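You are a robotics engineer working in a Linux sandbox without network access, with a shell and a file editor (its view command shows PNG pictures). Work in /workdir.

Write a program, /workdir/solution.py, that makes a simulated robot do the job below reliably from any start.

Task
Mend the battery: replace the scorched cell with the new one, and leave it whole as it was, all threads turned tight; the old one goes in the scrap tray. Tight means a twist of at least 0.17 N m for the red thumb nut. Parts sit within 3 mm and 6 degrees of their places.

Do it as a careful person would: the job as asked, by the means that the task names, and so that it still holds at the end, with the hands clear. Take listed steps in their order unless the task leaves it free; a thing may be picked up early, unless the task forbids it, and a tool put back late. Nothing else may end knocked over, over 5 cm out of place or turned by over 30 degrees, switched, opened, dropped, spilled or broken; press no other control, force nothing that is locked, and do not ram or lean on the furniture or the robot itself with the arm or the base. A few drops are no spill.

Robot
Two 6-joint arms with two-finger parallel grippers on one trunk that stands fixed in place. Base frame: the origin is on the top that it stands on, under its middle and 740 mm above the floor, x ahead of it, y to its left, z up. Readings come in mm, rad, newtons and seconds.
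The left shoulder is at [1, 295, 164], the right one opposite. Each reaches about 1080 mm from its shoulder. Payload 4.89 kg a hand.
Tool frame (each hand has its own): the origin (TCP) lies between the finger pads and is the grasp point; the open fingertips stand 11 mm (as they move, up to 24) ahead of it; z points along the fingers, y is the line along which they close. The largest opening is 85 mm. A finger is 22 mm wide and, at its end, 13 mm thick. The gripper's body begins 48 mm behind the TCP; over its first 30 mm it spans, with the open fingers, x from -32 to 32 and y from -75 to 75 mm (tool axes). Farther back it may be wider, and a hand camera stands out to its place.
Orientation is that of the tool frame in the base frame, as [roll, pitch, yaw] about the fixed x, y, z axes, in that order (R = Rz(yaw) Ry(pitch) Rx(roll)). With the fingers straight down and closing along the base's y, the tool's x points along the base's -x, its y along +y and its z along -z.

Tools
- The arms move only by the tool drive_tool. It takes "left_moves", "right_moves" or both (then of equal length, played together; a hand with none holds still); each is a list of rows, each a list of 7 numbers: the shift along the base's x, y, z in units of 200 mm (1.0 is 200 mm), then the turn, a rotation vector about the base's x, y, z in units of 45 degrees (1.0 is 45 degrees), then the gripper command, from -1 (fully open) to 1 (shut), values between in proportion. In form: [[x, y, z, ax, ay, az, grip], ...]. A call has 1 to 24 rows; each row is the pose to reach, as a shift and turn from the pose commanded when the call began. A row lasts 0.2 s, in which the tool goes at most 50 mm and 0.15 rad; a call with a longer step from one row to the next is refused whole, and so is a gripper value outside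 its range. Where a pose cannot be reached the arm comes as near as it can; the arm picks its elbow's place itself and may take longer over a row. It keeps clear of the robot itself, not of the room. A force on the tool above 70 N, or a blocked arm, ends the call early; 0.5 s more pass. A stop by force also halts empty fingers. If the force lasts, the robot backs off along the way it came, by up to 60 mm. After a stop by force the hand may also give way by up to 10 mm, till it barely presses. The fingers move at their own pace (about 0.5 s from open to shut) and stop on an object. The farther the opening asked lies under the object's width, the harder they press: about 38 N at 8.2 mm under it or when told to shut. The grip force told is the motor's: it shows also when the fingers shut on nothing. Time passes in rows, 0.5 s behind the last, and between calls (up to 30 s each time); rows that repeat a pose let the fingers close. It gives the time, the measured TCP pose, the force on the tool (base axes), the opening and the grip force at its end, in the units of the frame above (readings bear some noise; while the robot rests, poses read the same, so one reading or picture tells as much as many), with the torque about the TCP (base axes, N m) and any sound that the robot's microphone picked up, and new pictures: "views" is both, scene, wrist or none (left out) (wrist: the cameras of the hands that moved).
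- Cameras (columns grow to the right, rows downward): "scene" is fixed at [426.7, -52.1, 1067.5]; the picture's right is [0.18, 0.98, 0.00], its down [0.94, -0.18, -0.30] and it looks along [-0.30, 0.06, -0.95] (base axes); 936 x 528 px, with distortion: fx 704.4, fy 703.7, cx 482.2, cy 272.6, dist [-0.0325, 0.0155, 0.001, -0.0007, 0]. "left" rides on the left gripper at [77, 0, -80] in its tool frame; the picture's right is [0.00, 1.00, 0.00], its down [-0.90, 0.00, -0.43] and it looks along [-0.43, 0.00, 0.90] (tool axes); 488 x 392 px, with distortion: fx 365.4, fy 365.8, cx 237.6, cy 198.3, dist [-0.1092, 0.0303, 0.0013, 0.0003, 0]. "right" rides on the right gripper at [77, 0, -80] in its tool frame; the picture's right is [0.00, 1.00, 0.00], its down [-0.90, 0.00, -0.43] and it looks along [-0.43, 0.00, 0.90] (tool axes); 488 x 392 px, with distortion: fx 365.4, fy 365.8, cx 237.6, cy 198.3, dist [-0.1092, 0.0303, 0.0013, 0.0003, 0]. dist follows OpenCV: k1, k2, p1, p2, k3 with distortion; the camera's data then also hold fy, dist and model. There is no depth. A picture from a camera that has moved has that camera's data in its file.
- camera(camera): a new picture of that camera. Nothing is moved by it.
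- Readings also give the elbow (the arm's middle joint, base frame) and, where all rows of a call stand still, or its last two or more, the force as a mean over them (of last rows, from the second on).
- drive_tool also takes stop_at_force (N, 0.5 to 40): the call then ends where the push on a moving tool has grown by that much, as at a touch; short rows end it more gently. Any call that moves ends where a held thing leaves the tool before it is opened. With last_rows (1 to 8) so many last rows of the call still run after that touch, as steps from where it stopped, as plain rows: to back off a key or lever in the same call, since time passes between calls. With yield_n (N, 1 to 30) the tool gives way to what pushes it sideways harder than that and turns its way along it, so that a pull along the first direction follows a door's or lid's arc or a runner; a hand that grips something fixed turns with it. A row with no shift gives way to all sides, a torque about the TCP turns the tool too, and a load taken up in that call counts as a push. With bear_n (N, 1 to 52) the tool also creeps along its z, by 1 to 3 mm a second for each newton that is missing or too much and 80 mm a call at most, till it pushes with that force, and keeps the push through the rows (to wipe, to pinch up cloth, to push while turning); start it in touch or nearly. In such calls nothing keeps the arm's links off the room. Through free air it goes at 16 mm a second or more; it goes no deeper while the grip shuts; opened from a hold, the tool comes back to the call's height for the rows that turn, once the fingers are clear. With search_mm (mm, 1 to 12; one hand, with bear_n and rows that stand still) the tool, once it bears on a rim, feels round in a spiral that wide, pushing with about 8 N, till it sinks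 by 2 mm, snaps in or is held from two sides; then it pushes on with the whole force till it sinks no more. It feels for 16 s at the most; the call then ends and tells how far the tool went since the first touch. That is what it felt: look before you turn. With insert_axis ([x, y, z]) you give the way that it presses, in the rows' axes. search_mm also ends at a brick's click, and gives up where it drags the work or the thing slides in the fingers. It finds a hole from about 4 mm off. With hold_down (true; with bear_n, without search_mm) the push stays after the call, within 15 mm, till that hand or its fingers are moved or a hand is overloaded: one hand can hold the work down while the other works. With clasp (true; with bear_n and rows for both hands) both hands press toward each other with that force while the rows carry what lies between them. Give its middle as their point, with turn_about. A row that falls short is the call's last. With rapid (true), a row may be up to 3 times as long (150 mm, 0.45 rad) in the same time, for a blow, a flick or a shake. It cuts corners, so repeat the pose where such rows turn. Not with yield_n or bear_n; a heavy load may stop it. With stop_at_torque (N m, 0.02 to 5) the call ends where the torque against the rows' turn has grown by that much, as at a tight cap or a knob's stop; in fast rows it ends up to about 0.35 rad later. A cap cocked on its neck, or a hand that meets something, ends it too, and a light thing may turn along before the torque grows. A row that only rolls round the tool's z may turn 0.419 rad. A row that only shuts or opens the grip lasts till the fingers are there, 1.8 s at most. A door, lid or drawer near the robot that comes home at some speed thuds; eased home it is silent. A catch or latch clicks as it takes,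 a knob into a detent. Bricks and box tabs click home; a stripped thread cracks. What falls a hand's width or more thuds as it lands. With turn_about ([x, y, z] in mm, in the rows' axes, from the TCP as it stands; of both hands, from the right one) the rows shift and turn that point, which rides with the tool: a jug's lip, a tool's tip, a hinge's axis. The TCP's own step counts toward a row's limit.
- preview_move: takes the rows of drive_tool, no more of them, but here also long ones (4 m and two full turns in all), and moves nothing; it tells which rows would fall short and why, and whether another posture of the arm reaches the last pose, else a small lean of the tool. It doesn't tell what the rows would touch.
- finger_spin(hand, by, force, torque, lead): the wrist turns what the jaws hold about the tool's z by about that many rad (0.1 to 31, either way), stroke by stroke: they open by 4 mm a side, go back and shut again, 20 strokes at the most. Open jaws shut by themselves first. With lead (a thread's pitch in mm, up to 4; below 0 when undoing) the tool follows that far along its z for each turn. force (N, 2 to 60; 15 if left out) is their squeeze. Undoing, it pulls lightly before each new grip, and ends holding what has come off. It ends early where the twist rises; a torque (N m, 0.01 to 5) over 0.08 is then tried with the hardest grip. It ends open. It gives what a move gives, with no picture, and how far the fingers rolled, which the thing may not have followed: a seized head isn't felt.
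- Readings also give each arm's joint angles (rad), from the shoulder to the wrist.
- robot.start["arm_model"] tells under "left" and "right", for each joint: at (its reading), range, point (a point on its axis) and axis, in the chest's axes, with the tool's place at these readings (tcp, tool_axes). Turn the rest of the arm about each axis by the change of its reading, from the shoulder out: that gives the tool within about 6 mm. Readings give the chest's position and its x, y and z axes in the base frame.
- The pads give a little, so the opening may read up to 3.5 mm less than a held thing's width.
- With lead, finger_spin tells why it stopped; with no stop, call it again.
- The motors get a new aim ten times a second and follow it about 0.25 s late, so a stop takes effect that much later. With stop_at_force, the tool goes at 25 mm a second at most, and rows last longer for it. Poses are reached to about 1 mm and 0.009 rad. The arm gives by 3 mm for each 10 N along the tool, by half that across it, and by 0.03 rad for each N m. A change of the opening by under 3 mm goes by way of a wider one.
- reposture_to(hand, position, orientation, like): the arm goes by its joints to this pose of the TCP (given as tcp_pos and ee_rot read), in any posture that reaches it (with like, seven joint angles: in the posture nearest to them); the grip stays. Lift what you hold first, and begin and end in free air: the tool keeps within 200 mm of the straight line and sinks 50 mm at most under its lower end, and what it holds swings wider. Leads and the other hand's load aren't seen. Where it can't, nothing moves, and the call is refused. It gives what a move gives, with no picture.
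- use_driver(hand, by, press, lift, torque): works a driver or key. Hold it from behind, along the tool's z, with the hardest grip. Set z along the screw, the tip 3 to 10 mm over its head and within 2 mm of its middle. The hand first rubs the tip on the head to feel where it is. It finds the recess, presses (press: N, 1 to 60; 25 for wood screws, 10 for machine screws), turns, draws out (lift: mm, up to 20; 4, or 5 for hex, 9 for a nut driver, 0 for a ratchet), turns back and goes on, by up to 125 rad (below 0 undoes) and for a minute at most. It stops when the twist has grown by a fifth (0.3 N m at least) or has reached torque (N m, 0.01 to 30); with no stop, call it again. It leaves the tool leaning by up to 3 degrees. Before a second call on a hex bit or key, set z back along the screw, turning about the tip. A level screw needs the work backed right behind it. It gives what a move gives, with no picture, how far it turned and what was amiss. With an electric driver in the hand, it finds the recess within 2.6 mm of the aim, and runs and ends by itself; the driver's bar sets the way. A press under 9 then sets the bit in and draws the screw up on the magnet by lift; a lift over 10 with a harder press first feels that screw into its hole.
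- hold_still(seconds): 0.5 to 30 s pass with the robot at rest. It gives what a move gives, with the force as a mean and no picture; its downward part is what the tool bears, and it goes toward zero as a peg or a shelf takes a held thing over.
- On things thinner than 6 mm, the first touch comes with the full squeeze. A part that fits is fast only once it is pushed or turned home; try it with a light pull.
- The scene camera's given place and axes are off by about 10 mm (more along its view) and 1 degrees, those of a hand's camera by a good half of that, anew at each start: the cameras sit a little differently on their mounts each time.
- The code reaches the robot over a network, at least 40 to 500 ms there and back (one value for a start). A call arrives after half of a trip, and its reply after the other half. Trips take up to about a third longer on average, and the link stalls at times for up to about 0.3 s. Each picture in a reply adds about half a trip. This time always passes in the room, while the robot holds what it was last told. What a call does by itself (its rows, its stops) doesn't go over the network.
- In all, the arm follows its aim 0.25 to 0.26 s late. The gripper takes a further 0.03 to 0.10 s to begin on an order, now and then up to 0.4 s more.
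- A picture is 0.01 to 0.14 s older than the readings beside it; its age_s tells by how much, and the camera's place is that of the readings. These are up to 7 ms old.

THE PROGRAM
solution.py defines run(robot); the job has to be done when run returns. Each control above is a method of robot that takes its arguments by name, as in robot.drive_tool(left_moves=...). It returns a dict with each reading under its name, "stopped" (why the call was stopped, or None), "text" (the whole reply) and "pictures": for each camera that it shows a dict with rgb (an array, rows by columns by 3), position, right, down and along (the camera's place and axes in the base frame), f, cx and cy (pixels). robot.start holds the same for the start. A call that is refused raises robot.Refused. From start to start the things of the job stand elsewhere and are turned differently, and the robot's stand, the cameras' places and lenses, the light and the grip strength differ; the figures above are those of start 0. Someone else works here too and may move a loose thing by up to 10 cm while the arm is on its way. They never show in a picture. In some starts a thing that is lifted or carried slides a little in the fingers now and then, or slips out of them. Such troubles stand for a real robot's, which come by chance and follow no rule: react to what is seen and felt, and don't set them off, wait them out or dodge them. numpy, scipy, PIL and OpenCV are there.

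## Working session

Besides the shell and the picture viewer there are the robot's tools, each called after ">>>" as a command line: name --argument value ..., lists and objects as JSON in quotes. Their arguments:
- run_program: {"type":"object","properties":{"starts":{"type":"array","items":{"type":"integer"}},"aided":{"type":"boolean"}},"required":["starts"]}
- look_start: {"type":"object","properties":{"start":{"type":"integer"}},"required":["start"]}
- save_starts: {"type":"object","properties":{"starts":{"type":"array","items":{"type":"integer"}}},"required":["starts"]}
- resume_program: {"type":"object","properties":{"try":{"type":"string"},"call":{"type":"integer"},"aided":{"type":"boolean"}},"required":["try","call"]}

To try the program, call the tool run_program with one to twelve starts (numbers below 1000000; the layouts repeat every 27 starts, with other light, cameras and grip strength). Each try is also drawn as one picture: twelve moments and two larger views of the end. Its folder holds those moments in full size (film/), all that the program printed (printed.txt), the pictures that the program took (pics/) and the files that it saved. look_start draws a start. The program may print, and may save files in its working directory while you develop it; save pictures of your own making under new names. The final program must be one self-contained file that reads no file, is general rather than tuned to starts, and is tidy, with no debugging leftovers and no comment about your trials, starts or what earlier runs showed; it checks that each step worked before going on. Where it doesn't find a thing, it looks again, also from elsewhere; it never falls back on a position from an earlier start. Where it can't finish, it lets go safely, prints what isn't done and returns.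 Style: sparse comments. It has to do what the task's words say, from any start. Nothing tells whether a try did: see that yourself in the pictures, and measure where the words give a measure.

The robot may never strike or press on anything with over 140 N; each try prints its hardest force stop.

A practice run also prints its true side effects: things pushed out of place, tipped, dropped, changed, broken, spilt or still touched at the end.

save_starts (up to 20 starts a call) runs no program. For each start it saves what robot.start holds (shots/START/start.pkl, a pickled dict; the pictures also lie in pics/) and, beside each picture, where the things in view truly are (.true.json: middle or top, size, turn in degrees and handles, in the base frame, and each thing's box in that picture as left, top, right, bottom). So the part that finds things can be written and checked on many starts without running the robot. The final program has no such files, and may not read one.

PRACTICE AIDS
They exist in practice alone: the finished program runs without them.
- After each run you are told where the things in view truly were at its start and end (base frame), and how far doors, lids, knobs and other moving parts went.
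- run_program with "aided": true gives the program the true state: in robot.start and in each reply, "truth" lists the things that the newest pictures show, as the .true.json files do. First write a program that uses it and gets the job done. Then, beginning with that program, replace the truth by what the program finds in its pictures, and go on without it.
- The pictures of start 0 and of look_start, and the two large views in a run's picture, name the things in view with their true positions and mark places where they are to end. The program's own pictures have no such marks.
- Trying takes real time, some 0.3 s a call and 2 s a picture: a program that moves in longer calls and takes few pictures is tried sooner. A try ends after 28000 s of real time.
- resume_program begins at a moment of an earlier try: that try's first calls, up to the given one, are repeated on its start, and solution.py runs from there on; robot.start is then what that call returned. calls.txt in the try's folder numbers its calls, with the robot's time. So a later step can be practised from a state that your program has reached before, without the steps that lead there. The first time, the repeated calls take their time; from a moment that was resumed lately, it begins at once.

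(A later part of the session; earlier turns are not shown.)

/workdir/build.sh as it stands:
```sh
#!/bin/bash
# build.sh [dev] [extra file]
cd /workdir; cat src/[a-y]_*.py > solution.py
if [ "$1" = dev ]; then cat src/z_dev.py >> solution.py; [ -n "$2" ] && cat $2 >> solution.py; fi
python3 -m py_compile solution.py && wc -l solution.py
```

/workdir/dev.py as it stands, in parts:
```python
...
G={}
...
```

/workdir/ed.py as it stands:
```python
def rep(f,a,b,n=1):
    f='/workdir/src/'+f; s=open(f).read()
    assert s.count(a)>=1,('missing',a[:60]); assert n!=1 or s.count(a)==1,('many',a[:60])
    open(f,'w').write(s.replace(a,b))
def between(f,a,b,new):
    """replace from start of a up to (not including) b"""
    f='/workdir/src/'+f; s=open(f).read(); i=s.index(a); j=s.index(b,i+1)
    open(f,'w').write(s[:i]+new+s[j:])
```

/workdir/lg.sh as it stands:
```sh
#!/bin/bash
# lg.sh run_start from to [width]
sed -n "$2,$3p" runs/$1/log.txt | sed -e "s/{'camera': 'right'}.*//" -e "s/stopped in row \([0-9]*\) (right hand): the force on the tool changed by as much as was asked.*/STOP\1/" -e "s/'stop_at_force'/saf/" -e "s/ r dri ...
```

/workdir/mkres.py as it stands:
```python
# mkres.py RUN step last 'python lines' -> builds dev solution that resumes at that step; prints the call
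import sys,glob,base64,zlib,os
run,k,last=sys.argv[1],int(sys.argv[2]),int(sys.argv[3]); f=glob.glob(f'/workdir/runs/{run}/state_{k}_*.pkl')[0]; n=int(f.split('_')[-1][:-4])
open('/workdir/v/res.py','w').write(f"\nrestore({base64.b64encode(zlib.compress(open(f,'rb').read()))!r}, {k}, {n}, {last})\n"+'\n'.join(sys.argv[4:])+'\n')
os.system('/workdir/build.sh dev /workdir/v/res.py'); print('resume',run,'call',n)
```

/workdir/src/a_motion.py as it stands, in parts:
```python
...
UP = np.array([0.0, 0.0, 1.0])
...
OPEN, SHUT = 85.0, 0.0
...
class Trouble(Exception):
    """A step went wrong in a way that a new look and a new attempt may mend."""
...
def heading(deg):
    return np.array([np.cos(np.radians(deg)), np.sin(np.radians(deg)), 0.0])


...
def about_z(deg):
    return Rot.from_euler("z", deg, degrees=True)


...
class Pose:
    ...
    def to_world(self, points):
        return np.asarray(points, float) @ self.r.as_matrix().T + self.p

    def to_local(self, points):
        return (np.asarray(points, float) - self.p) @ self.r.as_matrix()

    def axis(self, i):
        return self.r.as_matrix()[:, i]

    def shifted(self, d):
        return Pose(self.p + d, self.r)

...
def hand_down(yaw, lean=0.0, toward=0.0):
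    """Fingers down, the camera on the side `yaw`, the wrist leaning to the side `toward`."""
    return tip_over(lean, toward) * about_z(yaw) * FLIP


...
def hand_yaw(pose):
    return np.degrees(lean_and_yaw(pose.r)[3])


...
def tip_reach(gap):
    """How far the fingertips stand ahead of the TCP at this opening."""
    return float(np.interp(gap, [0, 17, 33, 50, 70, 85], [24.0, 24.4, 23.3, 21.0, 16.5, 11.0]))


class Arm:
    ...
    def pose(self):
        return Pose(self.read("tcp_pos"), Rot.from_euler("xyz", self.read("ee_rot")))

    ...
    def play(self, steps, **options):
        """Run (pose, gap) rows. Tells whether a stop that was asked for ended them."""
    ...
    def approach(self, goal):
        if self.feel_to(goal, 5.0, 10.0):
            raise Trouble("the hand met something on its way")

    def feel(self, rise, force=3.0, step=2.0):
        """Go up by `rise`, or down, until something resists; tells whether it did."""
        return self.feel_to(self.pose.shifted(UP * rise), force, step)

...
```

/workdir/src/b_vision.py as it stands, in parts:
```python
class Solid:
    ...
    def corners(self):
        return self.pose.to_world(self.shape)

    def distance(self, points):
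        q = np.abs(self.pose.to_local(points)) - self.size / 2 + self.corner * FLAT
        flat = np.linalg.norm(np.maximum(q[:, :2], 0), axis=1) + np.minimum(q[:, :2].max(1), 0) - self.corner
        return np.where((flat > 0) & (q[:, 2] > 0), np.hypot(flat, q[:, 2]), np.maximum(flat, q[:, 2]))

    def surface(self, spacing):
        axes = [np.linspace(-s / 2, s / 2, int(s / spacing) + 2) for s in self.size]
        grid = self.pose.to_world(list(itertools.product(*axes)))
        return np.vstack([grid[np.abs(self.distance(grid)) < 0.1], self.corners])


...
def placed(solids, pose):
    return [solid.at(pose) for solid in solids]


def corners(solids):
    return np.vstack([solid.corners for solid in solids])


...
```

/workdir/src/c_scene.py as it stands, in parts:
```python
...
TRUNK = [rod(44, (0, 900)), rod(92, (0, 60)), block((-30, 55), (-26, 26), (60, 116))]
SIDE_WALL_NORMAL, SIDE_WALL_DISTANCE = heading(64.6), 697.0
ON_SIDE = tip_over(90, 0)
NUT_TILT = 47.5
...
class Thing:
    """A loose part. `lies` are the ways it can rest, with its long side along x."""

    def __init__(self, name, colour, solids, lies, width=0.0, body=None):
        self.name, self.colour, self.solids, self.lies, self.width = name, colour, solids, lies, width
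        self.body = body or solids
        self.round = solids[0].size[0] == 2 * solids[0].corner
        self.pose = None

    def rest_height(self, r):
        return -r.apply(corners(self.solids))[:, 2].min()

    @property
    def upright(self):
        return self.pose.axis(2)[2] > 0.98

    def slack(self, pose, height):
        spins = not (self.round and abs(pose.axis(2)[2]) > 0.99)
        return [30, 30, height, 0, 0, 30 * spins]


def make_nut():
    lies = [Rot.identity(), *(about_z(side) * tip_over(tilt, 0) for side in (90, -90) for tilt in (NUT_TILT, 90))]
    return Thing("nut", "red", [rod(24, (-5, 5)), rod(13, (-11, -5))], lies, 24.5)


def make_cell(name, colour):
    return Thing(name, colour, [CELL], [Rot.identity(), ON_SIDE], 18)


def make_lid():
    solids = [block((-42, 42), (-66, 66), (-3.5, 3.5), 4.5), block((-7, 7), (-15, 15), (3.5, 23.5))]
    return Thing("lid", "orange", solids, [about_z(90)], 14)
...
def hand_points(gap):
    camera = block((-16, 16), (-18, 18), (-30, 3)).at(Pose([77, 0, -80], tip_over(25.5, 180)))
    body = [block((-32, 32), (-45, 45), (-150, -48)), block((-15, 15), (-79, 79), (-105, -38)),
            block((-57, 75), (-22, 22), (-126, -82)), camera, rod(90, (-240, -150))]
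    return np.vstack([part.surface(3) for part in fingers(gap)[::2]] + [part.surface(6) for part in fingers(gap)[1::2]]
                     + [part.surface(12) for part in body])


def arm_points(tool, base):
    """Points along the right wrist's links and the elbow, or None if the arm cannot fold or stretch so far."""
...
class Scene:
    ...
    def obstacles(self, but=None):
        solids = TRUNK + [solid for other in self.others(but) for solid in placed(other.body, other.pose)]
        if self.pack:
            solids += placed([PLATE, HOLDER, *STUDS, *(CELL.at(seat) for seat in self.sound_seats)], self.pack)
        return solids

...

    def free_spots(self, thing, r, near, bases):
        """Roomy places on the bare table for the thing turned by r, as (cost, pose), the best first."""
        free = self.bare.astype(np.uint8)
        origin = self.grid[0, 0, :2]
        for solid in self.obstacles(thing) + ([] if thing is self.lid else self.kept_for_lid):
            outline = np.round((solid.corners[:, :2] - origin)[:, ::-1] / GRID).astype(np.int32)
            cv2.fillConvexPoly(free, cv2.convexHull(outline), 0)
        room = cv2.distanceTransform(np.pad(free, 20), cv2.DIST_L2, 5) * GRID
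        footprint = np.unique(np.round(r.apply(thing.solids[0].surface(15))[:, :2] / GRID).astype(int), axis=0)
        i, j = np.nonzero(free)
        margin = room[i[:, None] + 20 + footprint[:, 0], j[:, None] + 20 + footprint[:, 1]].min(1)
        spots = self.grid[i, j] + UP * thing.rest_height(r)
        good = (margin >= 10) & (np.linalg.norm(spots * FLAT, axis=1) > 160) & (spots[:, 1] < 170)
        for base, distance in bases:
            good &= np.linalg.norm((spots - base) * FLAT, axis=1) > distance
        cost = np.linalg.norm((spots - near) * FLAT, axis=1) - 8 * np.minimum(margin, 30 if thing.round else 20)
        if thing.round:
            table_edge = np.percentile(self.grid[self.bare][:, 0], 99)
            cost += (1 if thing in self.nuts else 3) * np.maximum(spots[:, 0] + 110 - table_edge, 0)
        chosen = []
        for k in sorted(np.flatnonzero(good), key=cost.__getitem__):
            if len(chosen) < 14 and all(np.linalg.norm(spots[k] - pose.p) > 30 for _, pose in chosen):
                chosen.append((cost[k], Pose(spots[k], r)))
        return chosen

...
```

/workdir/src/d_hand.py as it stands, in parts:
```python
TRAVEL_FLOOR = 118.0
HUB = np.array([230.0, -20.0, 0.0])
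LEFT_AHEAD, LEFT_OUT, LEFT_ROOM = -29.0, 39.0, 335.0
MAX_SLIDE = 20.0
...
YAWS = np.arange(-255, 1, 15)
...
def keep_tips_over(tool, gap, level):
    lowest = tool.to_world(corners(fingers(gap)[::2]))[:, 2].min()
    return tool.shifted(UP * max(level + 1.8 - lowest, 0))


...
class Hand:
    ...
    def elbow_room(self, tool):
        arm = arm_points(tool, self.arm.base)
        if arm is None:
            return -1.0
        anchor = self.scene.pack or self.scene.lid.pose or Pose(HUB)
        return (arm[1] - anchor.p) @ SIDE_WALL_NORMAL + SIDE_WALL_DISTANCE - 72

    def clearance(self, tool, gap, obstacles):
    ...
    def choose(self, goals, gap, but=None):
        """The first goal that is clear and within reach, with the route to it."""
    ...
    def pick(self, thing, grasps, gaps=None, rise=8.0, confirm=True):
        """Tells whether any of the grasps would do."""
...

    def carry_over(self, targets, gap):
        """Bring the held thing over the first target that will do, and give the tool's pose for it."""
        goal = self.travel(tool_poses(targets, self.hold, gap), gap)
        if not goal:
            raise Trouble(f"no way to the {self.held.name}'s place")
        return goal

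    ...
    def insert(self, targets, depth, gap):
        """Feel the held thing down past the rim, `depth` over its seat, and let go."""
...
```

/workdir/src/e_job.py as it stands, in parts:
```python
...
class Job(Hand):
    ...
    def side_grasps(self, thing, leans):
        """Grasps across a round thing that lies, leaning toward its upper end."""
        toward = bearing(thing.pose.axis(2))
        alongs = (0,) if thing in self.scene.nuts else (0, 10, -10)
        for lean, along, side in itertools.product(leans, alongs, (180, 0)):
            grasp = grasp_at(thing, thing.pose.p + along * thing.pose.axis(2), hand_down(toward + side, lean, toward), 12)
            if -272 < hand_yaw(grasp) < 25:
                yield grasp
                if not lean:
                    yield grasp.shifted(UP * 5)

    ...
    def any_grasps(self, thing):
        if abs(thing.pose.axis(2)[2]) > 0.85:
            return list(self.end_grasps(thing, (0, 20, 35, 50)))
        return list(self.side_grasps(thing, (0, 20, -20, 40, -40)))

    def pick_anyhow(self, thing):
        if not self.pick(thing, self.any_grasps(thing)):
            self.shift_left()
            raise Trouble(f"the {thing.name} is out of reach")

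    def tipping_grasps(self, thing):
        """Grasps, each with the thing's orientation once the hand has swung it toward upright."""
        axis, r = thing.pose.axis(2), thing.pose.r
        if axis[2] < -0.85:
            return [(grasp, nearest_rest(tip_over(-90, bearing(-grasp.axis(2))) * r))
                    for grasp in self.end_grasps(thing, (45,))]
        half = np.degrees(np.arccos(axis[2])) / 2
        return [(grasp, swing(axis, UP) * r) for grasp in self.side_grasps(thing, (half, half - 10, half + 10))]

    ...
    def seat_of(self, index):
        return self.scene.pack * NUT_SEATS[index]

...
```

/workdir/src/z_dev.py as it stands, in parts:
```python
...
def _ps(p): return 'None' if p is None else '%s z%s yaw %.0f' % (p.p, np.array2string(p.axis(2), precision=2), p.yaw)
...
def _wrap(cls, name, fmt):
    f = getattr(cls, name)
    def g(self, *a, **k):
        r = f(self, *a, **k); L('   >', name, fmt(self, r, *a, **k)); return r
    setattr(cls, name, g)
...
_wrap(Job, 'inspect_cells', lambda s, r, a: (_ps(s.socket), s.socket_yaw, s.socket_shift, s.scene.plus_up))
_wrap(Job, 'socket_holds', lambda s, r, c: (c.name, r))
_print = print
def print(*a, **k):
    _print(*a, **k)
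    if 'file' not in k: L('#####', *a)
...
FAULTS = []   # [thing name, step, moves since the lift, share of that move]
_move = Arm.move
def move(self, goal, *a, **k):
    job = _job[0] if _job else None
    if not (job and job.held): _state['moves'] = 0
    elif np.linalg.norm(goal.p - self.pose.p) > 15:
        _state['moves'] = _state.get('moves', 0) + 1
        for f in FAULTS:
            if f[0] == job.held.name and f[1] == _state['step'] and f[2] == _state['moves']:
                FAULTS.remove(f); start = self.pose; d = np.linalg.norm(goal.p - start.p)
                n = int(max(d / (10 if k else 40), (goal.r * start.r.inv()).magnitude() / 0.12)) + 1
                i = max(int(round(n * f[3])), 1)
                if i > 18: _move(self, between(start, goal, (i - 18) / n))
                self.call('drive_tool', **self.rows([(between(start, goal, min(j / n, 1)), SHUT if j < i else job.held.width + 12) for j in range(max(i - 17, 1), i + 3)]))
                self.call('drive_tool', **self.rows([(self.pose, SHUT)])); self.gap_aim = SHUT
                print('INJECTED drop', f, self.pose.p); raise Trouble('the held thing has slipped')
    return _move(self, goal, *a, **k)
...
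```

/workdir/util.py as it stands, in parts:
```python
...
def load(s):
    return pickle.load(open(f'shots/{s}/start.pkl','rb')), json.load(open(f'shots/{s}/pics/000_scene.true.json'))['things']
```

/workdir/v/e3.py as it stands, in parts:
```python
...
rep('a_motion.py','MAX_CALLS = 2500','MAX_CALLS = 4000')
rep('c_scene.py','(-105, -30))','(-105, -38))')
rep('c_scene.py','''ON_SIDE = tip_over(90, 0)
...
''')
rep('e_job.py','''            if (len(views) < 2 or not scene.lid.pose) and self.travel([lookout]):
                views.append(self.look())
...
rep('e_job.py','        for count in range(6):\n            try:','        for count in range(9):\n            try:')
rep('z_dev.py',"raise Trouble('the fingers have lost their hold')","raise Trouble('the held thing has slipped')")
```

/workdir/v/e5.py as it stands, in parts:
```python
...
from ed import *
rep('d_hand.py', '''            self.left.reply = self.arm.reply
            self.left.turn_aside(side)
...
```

```bash
cd /workdir; cat >> dev.py <<'EOF'
import io
class FakeRobot:
    class Refused(Exception): pass
def load_state(run,k):
    import glob
    f=glob.glob(f'/workdir/runs/{run}/state_{k}_*.pkl')[0]
    u=pickle.Unpickler(open(f,'rb')); rob=FakeRobot(); reply={}
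    u.persistent_load=lambda s: rob if s=='robot' else reply if s=='reply' else G[s]
    job=Job.__new__(Job); job.__dict__.update(u.load())
    reply.update(right_tcp_pos=[230,-20,200],right_ee_rot=hand_down(-90).as_euler('xyz'),right_finger_gap=85)
    job.arm.can_follow=lambda poses: True
    return job
def why(job,tool,gap,obst):
    arm=arm_points(tool,job.arm.base)
    if arm is None: return 'unreach'
    pts=tool.to_world(hand_points(gap)); low=pts[pts[:,2]<max(135,pts[:,2].min()+1)]
    r={'elbow':job.elbow_room(tool),'table':pts[:,2].min(),'back':pts[:,0].min()+110,'wrist':arm[0][:,2].min()-75}
    for i,s in enumerate(obst):
        d=s.distance(pts); r[f'{i}{s.pose.p.round()}@{tool.to_local(pts[d.argmin()]).round()}']=d.min()
        if s not in TRUNK: r[f'w{i}']=s.distance(arm[0]).min()-70
    return {k:round(v,1) for k,v in r.items() if v<=1}
EOF
cat > v/t_g.py <<'EOF'
import sys; sys.path.insert(0,'/workdir')
from dev import *
job=load_state('020_start6',6); old=job.scene.old
old.pose=Pose([68.5,149.2,9],about_z(179)*ON_SIDE)
ob=job.scene.obstacles(old)
for g in job.any_grasps(old): print(g.p.round(),round(hand_yaw(g)),g.axis(2).round(2),why(job,g,27,ob))
EOF
python3 v/t_g.py | cut -c1-230
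```

```text
[ 68. 149.  26.] -1 [-0. -0. -1.] {'9[ 15. 223.   2.]@[-11. -27.  24.]': np.float64(-1.6), '11[ 28. 163.  15.]@[-11. -21.   0.]': np.float64(-3.4), '12[ 60. 233.  15.]@[  3. -27.   0.]': np.float64(-3.3)}
[ 68. 149.  31.] -1 [-0. -0. -1.] {'11[ 28. 163.  15.]@[ -8. -21.  24.]': np.float64(-4.0), '12[ 60. 233.  15.]@[  3. -27.   6.]': np.float64(-3.3)}
[ 68. 149.  26.] -181 [ 0.  0. -1.] {'9[ 15. 223.   2.]@[-6. 24. 24.]': np.float64(-1.6), '11[ 28. 163.  15.]@[11. 21.  0.]': np.float64(-3.4), '12[ 60. 233.  15.]@[-3. 27.  0.]': np.float64(-3.3)}
[ 68. 149.  31.] -181 [ 0.  0. -1.] {'11[ 28. 163.  15.]@[ 8. 21. 24.]': np.float64(-4.0), '12[ 60. 233.  15.]@[-3. 27.  6.]': np.float64(-3.3)}
[ 59. 149.  26.] -1 [-0. -0. -1.] {'9[ 15. 223.   2.]@[-11. -27.  24.]': np.float64(-1.6), '11[ 28. 163.  15.]@[ 11. -24.  15.]': np.float64(-3.7), '12[ 60. 233.  15.]@[ 11. -27.   0.]': np.float64(-1.6)}
[ 59. 149.  31.] -1 [-0. -0. -1.] {'11[ 28. 163.  15.]@[ -8. -19.  24.]': np.float64(-3.8), '12[ 60. 233.  15.]@[ 11. -27.   3.]': np.float64(-1.6)}
[ 59. 149.  26.] -181 [ 0.  0. -1.] {'9[ 15. 223.   2.]@[-11.  21.  24.]': np.float64(-1.6), '11[ 28. 163.  15.]@[-11.  24.   0.]': np.float64(-3.7), '12[ 60. 233.  15.]@[-11.  27.   0.]': np.float64(-1.6)}
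[ 59. 149.  31.] -181 [ 0.  0. -1.] {'11[ 28. 163.  15.]@[ 8. 19. 24.]': np.float64(-3.8), '12[ 60. 233.  15.]@[-11.  27.   3.]': np.float64(-1.6)}
[ 78. 149.  26.] -1 [-0. -0. -1.] {'9[ 15. 223.   2.]@[-11. -27.  24.]': np.float64(-1.6), '11[ 28. 163.  15.]@[-11. -24.  15.]': np.float64(-3.2), '12[ 60. 233.  15.]@[ -6. -27.   0.]': np.float64(-3.0)}
[ 78. 149.  31.] -1 [-0. -0. -1.] {'11[ 28. 163.  15.]@[ -8. -24.  24.]': np.float64(-3.8), '12[ 60. 233.  15.]@[ -5. -24.  24.]': np.float64(-3.5)}
[ 78. 149.  26.] -181 [ 0.  0. -1.] {'9[ 15. 223.   2.]@[ 5. 24. 24.]': np.float64(-1.6), '11[ 28. 163.  15.]@[11. 24.  0.]': np.float64(-3.2), '12[ 60. 233.  15.]@[ 6. 27.  0.]': np.float64(-3.0)}
[ 78. 149.  31.] -181 [ 0.  0. -1.] {'11[ 28. 163.  15.]@[ 8. 24. 24.]': np.float64(-3.8), '12[ 60. 233.  15.]@[ 5. 24. 24.]': np.float64(-3.5)}
[ 64. 149.  28.] -1 [ 0.34 -0.01 -0.94] {'9[ 15. 223.   2.]@[-11. -26.  24.]': np.float64(-1.6), '11[ 28. 163.  15.]@[-11. -21.  18.]': np.float64(-4.0), '12[ 60. 233.  15.]@[  3. -26.  15.]': np.float64(-3.9)}
[ 64. 149.  28.] -181 [ 0.34 -0.01 -0.94] {'9[ 15. 223.   2.]@[11. 21. 24.]': np.float64(-1.6), '11[ 28. 163.  15.]@[11. 21. 18.]': np.float64(-4.0), '12[ 60. 233.  15.]@[-3. 27. 15.]': np.float64(-3.9)}
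[ 54. 149.  28.] -1 [ 0.34 -0.01 -0.94] {'9[ 15. 223.   2.]@[-11. -26.  24.]': np.float64(-1.6), '11[ 28. 163.  15.]@[ 11. -24.  18.]': np.float64(-4.0), '12[ 60. 233.  15.]@[ 11. -26.  21.]': np.float64(-3.8)}
[ 54. 149.  28.] -181 [ 0.34 -0.01 -0.94] {'9[ 15. 223.   2.]@[11. 19. 24.]': np.float64(-1.6), '11[ 28. 163.  15.]@[-11.  24.  18.]': np.float64(-4.0), '12[ 60. 233.  15.]@[-11.  27.  21.]': np.float64(-3.8)}
[ 74. 149.  28.] -1 [ 0.34 -0.01 -0.94] {'9[ 15. 223.   2.]@[-11. -26.  24.]': np.float64(-1.6), '11[ 28. 163.  15.]@[-11. -24.  21.]': np.float64(-4.0), '12[ 60. 233.  15.]@[ -8. -26.  15.]': np.float64(-3.8)}
[ 74. 149.  28.] -181 [ 0.34 -0.01 -0.94] {'9[ 15. 223.   2.]@[11. 24. 24.]': np.float64(-1.6), '11[ 28. 163.  15.]@[11. 24. 21.]': np.float64(-4.0), '12[ 60. 233.  15.]@[ 8. 27. 15.]': np.float64(-3.8)}
[ 73. 149.  28.] -1 [-0.34  0.01 -0.94] {'9[ 15. 223.   2.]@[ 11. -24.  24.]': np.float64(-1.6), '11[ 28. 163.  15.]@[ -5. -21.  24.]': np.float64(-3.8), '12[ 60. 233.  15.]@[  3. -26.   9.]': np.float64(-3.9), '31[106.  68.  44.]
[ 73. 149.  28.] -181 [-0.34  0.01 -0.94] {'9[ 15. 223.   2.]@[-11.  24.  24.]': np.float64(-1.6), '11[ 28. 163.  15.]@[ 6. 21. 24.]': np.float64(-3.8), '12[ 60. 233.  15.]@[-3. 27.  9.]': np.float64(-3.9), '31[106.  68.  44.]@[-1
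[ 63. 149.  28.] -1 [-0.34  0.01 -0.94] {'9[ 15. 223.   2.]@[ 11. -26.  24.]': np.float64(-1.6), '11[ 28. 163.  15.]@[ -6. -19.  24.]': np.float64(-4.0), '12[ 60. 233.  15.]@[ 11. -26.   3.]': np.float64(-3.8)}
[ 63. 149.  28.] -181 [-0.34  0.01 -0.94] {'9[ 15. 223.   2.]@[-11.  21.  24.]': np.float64(-1.6), '11[ 28. 163.  15.]@[ 6. 19. 24.]': np.float64(-4.0), '12[ 60. 233.  15.]@[-11.  27.   3.]': np.float64(-3.8)}
[ 83. 149.  28.] -1 [-0.34  0.01 -0.94] {'11[ 28. 163.  15.]@[ -3. -24.  24.]': np.float64(-3.8), '12[ 60. 233.  15.]@[ -3. -26.  24.]': np.float64(-3.9), '31[106.  68.  44.]@[ 15.  79. -38.]': np.float64(-6.2)}
[ 83. 149.  28.] -181 [-0.34  0.01 -0.94] {'11[ 28. 163.  15.]@[ 3. 24. 24.]': np.float64(-3.8), '12[ 60. 233.  15.]@[ 3. 27. 24.]': np.float64(-3.9), '31[106.  68.  44.]@[-15. -79. -38.]': np.float64(-6.2)}
[ 61. 149.  28.] -1 [ 0.64 -0.01 -0.77] {'back': np.float64(-17.9), '9[ 15. 223.   2.]@[-11. -26.  24.]': np.float64(-1.7), '11[ 28. 163.  15.]@[-11. -21.  12.]': np.float64(-4.0), '12[ 60. 233.  15.]@[ -3. -26.  21.]': np.float64
[ 61. 149.  28.] -181 [ 0.64 -0.01 -0.77] {'back': np.float64(-17.9), '9[ 15. 223.   2.]@[11. 21. 24.]': np.float64(-1.7), '11[ 28. 163.  15.]@[11. 21. 12.]': np.float64(-4.0), '12[ 60. 233.  15.]@[ 3. 26. 21.]': np.float64(-4.0)}
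[ 51. 150.  28.] -1 [ 0.64 -0.01 -0.77] {'back': np.float64(-27.9), '9[ 15. 223.   2.]@[-11. -27.  24.]': np.float64(-1.7), '11[ 28. 163.  15.]@[-11. -16.  -6.]': np.float64(-4.0), '12[ 60. 233.  15.]@[  8. -24.  24.]': np.float64
[ 51. 150.  28.] -181 [ 0.64 -0.01 -0.77] {'back': np.float64(-27.9), '9[ 15. 223.   2.]@[11. 19. 24.]': np.float64(-1.7), '11[ 28. 163.  15.]@[11. 16. -6.]': np.float64(-4.0), '12[ 60. 233.  15.]@[-8. 24. 24.]': np.float64(-3.7)}
[ 71. 149.  28.] -1 [ 0.64 -0.01 -0.77] {'back': np.float64(-7.9), '9[ 15. 223.   2.]@[-11. -21.  24.]': np.float64(0.2), '11[ 28. 163.  15.]@[-11. -21.  -3.]': np.float64(-3.9), '12[ 60. 233.  15.]@[-11. -26.  15.]': np.float64(-
[ 71. 149.  28.] -181 [ 0.64 -0.01 -0.77] {'back': np.float64(-7.9), '9[ 15. 223.   2.]@[11. 21. 24.]': np.float64(0.2), '11[ 28. 163.  15.]@[11. 21. -3.]': np.float64(-3.9), '12[ 60. 233.  15.]@[11. 27. 15.]': np.float64(-4.0)}
[ 76. 149.  28.] -1 [-0.64  0.01 -0.77] {'9[ 15. 223.   2.]@[ 11. -27.  24.]': np.float64(-1.7), '11[ 28. 163.  15.]@[-11. -21.  12.]': np.float64(-4.0), '12[ 60. 233.  15.]@[  0. -26.   6.]': np.float64(-3.8), '31[106.  68.  44.]
[ 76. 149.  28.] -181 [-0.64  0.01 -0.77] {'9[ 15. 223.   2.]@[-11.  21.  24.]': np.float64(-1.7), '11[ 28. 163.  15.]@[11. 21. 12.]': np.float64(-4.0), '12[ 60. 233.  15.]@[-0. 26.  6.]': np.float64(-3.8), '31[106.  68.  44.]@[ -
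[ 66. 149.  28.] -1 [-0.64  0.01 -0.77] {'9[ 15. 223.   2.]@[ 11. -27.  24.]': np.float64(-1.7), '11[ 28. 163.  15.]@[ 11. -24.   6.]': np.float64(-3.9), '12[ 60. 233.  15.]@[  5. -26.  -3.]': np.float64(-3.9), '31[106.  68.  44.]
[ 66. 149.  28.] -181 [-0.64  0.01 -0.77] {'9[ 15. 223.   2.]@[-11.  21.  24.]': np.float64(-1.7), '11[ 28. 163.  15.]@[-11.  24.   6.]': np.float64(-3.9), '12[ 60. 233.  15.]@[-6. 26. -3.]': np.float64(-3.9), '31[106.  68.  44.]@
[ 86. 149.  28.] -1 [-0.64  0.01 -0.77] {'9[ 15. 223.   2.]@[  8. -21.  24.]': np.float64(0.0), '11[ 28. 163.  15.]@[  0. -24.  24.]': np.float64(-4.0), '12[ 60. 233.  15.]@[ -8. -26.  12.]': np.float64(-3.8), '31[106.  68.  44.]@
[ 86. 149.  28.] -181 [-0.64  0.01 -0.77] {'9[ 15. 223.   2.]@[-8. 21. 24.]': np.float64(0.0), '11[ 28. 163.  15.]@[-0. 24. 24.]': np.float64(-4.0), '12[ 60. 233.  15.]@[ 8. 26. 12.]': np.float64(-3.8), '31[106.  68.  44.]@[  5. -
```

```bash
cd /workdir; cat > v/e6.py <<'EOF'
import sys; sys.path.insert(0,'/workdir')
from ed import *
rep('e_job.py', "(0,) if thing in self.scene.nuts else (0, 10, -10)", "(0,) if thing in self.scene.nuts else (0, 10, -10, 22, -22)")
between('e_job.py', "    def pick_anyhow", "    def tipping_grasps", '''    def pick_anyhow(self, thing):
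        for remedy in (self.shift_left, functools.partial(self.draw_clear, thing)):
            if self.pick(thing, self.any_grasps(thing)):
                return
            remedy()
        raise Trouble(f"the {thing.name} was out of reach")

''')
rep('d_hand.py', "    def carry_over(self, targets, gap):\n", '''    def draw_clear(self, thing):
        """Press the shut fingertips on a thing that is hemmed in, and draw it toward more room."""
        obstacles = self.scene.obstacles(thing)
        top = corners(placed(thing.solids, thing.pose))[:, 2].max()
        turns = [hand_down(yaw) for yaw in YAWS] + [
            hand_down(yaw, lean, yaw + side) for lean in (20, 40) for yaw in YAWS[::2] for side in (0, 180)]
        presses = [keep_tips_over(Pose(thing.pose.p - tip_reach(0) * r.apply(UP), r), SHUT, top - 1.8) for r in turns]
        presses = [press for press in presses if self.clearance(press, SHUT, obstacles) > 1]
        for shift in self.scene.ways_out(thing)[:6]:
            press = self.travel([press for press in presses if all(
                self.clearance(press.shifted(shift * f), SHUT, obstacles) > 1 for f in (0.5, 1))], SHUT, thing)
            if press:
                self.arm.approach(press.shifted(UP * 8))
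                if self.arm.feel(-14):
                    self.arm.play([(self.arm.pose.shifted(shift * f), SHUT) for f in np.linspace(0, 1, 12)], bear_n=4)
                    thing.pose = thing.pose.shifted(shift)
                return

    def carry_over(self, targets, gap):
''')
rep('c_scene.py', '''            table_edge = np.percentile(self.grid[self.bare][:, 0], 99)
            cost += (1 if thing in self.nuts else 3) * np.maximum(spots[:, 0] + 110 - table_edge, 0)
''', '''            cost += (1 if thing in self.nuts else 3) * np.maximum(spots[:, 0] + 110 - self.table_edge, 0)
''')
rep('c_scene.py', '''    def free_spots(self, thing, r, near, bases):
''', '''    @property
    def table_edge(self):
        return np.percentile(self.grid[self.bare][:, 0], 99)

    def ways_out(self, thing):
        """Level shifts that meet nothing and leave the thing with more room, the best first."""
        points = thing.pose.to_world(thing.solids[0].surface(6))
        walls = [solid for solid in self.obstacles(thing) if solid.corners[:, 2].max() > points[:, 2].min() + 3]

        def room(shift):
            return min(solid.distance(points + shift).min() for solid in walls)

        least = min(room(0), 1) - 0.7
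        shifts = [heading(way) * length for way in range(0, 360, 15) for length in (20, 40)]
        shifts = [shift for shift in shifts if all(room(shift * f) > least for f in (0.1, 0.25, 0.5, 0.75, 1))
                  and (shift[0] < 0 or thing.pose.p[0] + shift[0] < self.table_edge - 40)]
        return sorted(shifts, key=lambda shift: 0.2 * np.linalg.norm(thing.pose.p + shift - HUB) - min(room(shift), 25))

    def free_spots(self, thing, r, near, bases):
''')
rep('d_hand.py', 'HUB = np.array([230.0, -20.0, 0.0])\n', '')
rep('c_scene.py', 'ON_SIDE =', 'HUB = np.array([230.0, -20.0, 0.0])\nON_SIDE =')
rep('z_dev.py', '''    if not (job and job.held): _state['moves'] = 0
''', '''    if job and job.held and STRESS and (job.held.name, _state['step']) not in _state.setdefault('seen', set()):
        _state['seen'].add((job.held.name, _state['step']))
        rng = _state.setdefault('rng', np.random.default_rng(SEED + int(self.robot.start['pictures']['right']['rgb'].sum())))
        if rng.random() < STRESS: FAULTS.append([job.held.name, _state['step'], int(rng.choice([1, 2, 3], p=[.2, .55, .25])), float(rng.uniform(0.15, 1))])
    if not (job and job.held): _state['moves'] = 0
''')
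rep('z_dev.py', "_move = Arm.move\n", '''STRESS, SEED = 0, 0
def quick():
    class Skip(Exception): pass
    def run_down(self, seat): raise Skip
    put = Job.put_nut_on
    def put_nut_on(self, i, again):
        try: put(self, i, again)
        except Skip: self.scene.nuts[i].pose = self.seat_of(i).shifted(UP * 6)
    Job.run_down = run_down; Job.put_nut_on = put_nut_on; Job.retighten = lambda *a: None
_move = Arm.move
''')
rep('z_dev.py', "_wrap(Job, 'socket_holds'", "_wrap(Hand, 'draw_clear', lambda s, r, th: (th.name, _ps(th.pose)))\n_wrap(Job, 'socket_holds'")
EOF
python3 v/e6.py && cat > v/t_g.py <<'EOF'
import sys; sys.path.insert(0,'/workdir')
from dev import *
job=load_state('020_start6',6); old=job.scene.old
old.pose=Pose([68.5,149.2,9],about_z(179)*ON_SIDE)
ob=job.scene.obstacles(old)
t=time.time(); print(job.choose(job.any_grasps(old),27,old)[0],time.time()-t)
t=time.time(); print(np.array(job.scene.ways_out(old)[:6]).round(),time.time()-t)
def travel(goals,gap,but): g=job.choose(goals,gap,but)[0]; print(len(goals),g and (g.p,hand_yaw(g),g.axis(2)))
job.travel=travel; t=time.time(); job.draw_clear(old); print(time.time()-t)
EOF
python3 v/t_g.py; python3 mkres.py 020_start6 6 6; grep -n "left the tool" runs/020_start6/calls.txt | head -3
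```

```text
None 1.3477213382720947
[[ 39. -10.   0.]
 [ 40.   0.   0.]
 [ 19.  -5.   0.]
 [ 17. -10.   0.]
 [ 14. -14.   0.]
 [ 20.   0.   0.]] 0.7966980934143066
26 (array([ 68.5, 149.2,  42. ]), np.float64(-255.00000000000003), array([ 0.,  0., -1.]))
25 (array([ 68.5, 149.2,  42. ]), np.float64(-255.00000000000003), array([ 0.,  0., -1.]))
26 (array([ 68.5, 149.2,  42. ]), np.float64(-255.00000000000003), array([ 0.,  0., -1.]))
25 (array([ 68.5, 149.2,  42. ]), np.float64(-255.00000000000003), array([ 0.,  0., -1.]))
26 (array([ 68.5, 149.2,  42. ]), np.float64(-255.00000000000003), array([ 0.,  0., -1.]))
26 (array([ 68.5, 149.2,  42. ]), np.float64(-255.00000000000003), array([ 0.,  0., -1.]))
8.741872072219849
1625 solution.py
resume 020_start6 call 150
```

```bash
cd /workdir; cat >> src/z_dev.py <<'EOF'
def begin_again():
    steps = Job.steps
    def first_again(self):
        s = steps(self); name, f = s[0]
        return [(name, lambda again: f(True))] + s[1:]
    Job.steps = first_again
EOF
python3 mkres.py 020_start6 6 6 'begin_again()' '_n0=174'; sed -n 172,176p runs/020_start6/calls.txt | cut -c1-150
```

```text
1632 solution.py
resume 020_start6 call 150
172 424.3 s drive_tool
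173 426.7 s drive_tool
174 427.6 s drive_tool
175 427.8 s preview_move
176 430.6 s drive_tool
```

>>> resume_program --try "020_start6" --call 174 --aided true

```text
start 6: the program ran to its end; ended at 474 s after 33 calls; force stops 0; side effects: bp scorched was dropped, not set down; picture: runs/021_start6/film.png
truly, at the start (base frame, mm): green cell middle [154.0, -28.0, 45.0], turned 90.0 degrees; green cell middle [154.0, -4.0, 45.0], turned 90.0 degrees; green cell middle [154.0, 20.0, 45.0], turned 90.0 degrees; green cell middle [154.0, 44.0, 45.0], turned 90.0 degrees; new cell middle [173.0, 284.0, 33.0], turned 153.0 degrees; orange pack lid middle [130.0, 20.0, 91.0], turned 90.0 degrees; red thumb nut middle [130.0, -20.0, 92.0], turned 90.0 degrees; red thumb nut middle [130.0, 60.0, 92.0], turned 90.0 degrees; scorched cell middle [154.0, 68.0, 45.0], turned 90.0 degrees; scrap tray top [11.0, 225.0, 4.0], turned 104.0 degrees; green sample tube middle [245.0, 563.0, 42.0], turned 90.0 degrees; purple sample tube middle [245.0, 619.0, 42.0], turned 90.0 degrees; red sample tube middle [245.0, 675.0, 42.0], turned 90.0 degrees
truly, at the end (base frame, mm): green cell middle [155.0, -28.0, 45.0], turned 91.0 degrees; green cell middle [155.0, -4.0, 45.0], turned 91.0 degrees; green cell middle [154.0, 20.0, 45.0], turned 91.0 degrees; green cell middle [154.0, 44.0, 45.0], turned 91.0 degrees; new cell middle [245.0, 125.0, 33.0], turned 153.0 degrees; green cell middle [107.0, -29.0, 45.0], turned 90.0 degrees; green cell middle [106.0, -5.0, 45.0], turned 90.0 degrees; green cell middle [106.0, 20.0, 45.0], turned 90.0 degrees; green cell middle [106.0, 44.0, 45.0], turned 90.0 degrees; green cell middle [106.0, 68.0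, 45.0], turned 90.0 degrees; orange pack lid middle [265.0, 19.0, 14.0], turned 90.0 degrees; red thumb nut middle [151.0, -120.0, 8.0], turned 26.0 degrees; red thumb nut middle [201.0, -120.0, 8.0], turned 59.0 degrees; scorched cell middle [13.0, 222.0, 37.0], turned 116.0 degrees; scrap tray top [11.0, 225.0, 4.0], turned 104.0 degrees; scrap tray middle [11.0, 225.0, 15.0], turned 104.0 degrees
Done: put the scorched cell in the scrap tray.
```

```bash
cd /workdir; ./lg.sh 021_start6 1 70 200; tail -5 runs/021_start6/calls.txt; cat runs/021_start6/printed.txt | head
```

```text
 427.3 152 [229.9 -19.9 200. ] yaw -45 lean 0.5 gap 85.4 F [0. 0.2 0.3] Tz 0.01 heard: thud
 428.4 153 l hold_ {seconds: 0.5} [495.5 772. 419.2] yaw -147 lean 0.3 gap 85.1 F [0.2 0.6 0.9] Tz 0.03 
 433.9 154 l drive [495.7 772.9 421.1] yaw -147 lean 0.3 gap 85.1 F [-0.3 -0.4 0. ] Tz 0.00 
 437.2 156 [15.5 222.9 199.8] yaw -30 lean 0.5 gap 85.4 F [-0.4 -0.6 0. ] Tz -0.02 
 437.2 157 r camer 
 437.2 > sight (scrap tray, (0.99, [11.2 224.4 15. ]  yaw -166))
 441.5 159 [11. 225.4 199.9] yaw -120 lean 0.1 gap 85.4 F [0.4 0.2 0.1] Tz -0.01 
 441.5 160 r camer 
 441.5 > sight (scrap tray, (0.99, [10.2 225. 15. ]  yaw -166))
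 441.5 > locate (scrap tray, True, [10.7 224.7 15. ]  yaw -166, TRUE, [([11.0, 225.0, 4.0], 104.0, None), ([11.0, 225.0, 15.0], 104.0, 0)])
 446.4 162 [153.7 67.7 149.4] yaw 0 lean 0.4 gap 85.4 F [0. -0.3 0.3] Tz -0.01 
 446.4 163 r camer 
 446.4 > socket_holds (scorched cell, np.False_)
 447.8 165 [153.7 67.9 145.3] yaw -0 lean 0.2 gap 85.4 F [-0.2 0.8 -0.3] Tz 0.02 
 447.8 166 r camer 
 447.8 > sight (scorched cell, None)
 453.2 168 [154.4 67.7 144.9] yaw -149 lean 0.0 gap 85.4 F [0.7 -0.1 0.9] Tz 0.00 
 454.8 169 [154.3 68. 145.4] yaw -180 lean 0.1 gap 85.4 F [0.4 -0.1 0.1] Tz 0.01 
 454.8 170 r camer 
 454.8 > sight (scorched cell, None)
 460.0 172 [241.6 -112.4 297.8] yaw -32 lean 0.4 gap 85.4 F [-0.1 -0.2 0.9] Tz 0.00 
 461.7 173 [259.3 -149.8 330.2] yaw -0 lean 0.3 gap 85.4 F [-0.4 -0.6 0. ] Tz -0.01 
 461.7 174 r camer 
 461.7 > sight (scorched cell, None)
 465.0 176 [261. 150. 330.2] yaw 0 lean 0.3 gap 85.4 F [0.3 0.4 0.2] Tz 0.03 
 465.0 177 r camer 
 465.0 > sight (scorched cell, (0.64, [-18.4 229.7 9. ] z[-0.98 0.21 0. ] yaw -170))
 468.5 179 [-19.1 229.6 144.4] yaw -0 lean 0.3 gap 85.4 F [0.3 0.1 1.2] Tz 0.01 
 468.5 180 r camer 
 468.5 > sight (scorched cell, (0.97, [11.1 222.2 32.5]  yaw 179))
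 473.4 182 [11.1 222.6 144.6] yaw -120 lean 0.6 gap 85.4 F [-0.6 -0.4 0.5] Tz -0.01 
 473.4 183 r camer 
 473.4 > sight (scorched cell, (0.89, [14.4 225.8 32.5]  yaw 179))
 473.4 > locate (scorched cell, True, [12.2 222.5 36.5]  yaw 179, TRUE, [([13.0, 222.0, 37.0], 116.0, 0)])
 473.4 ##### Done: put the scorched cell in the scrap tray.
203 468.5 s drive_tool
204 468.6 s camera
205 469.1 s preview_move
206 473.4 s drive_tool
207 473.5 s camera
Done: put the scorched cell in the scrap tray.
```

```bash
cd /workdir; echo "STRESS=0.55; DEV_TIME=2200; quick()" > v/stress.py; ./build.sh dev v/stress.py
```

```text
1629 solution.py
```

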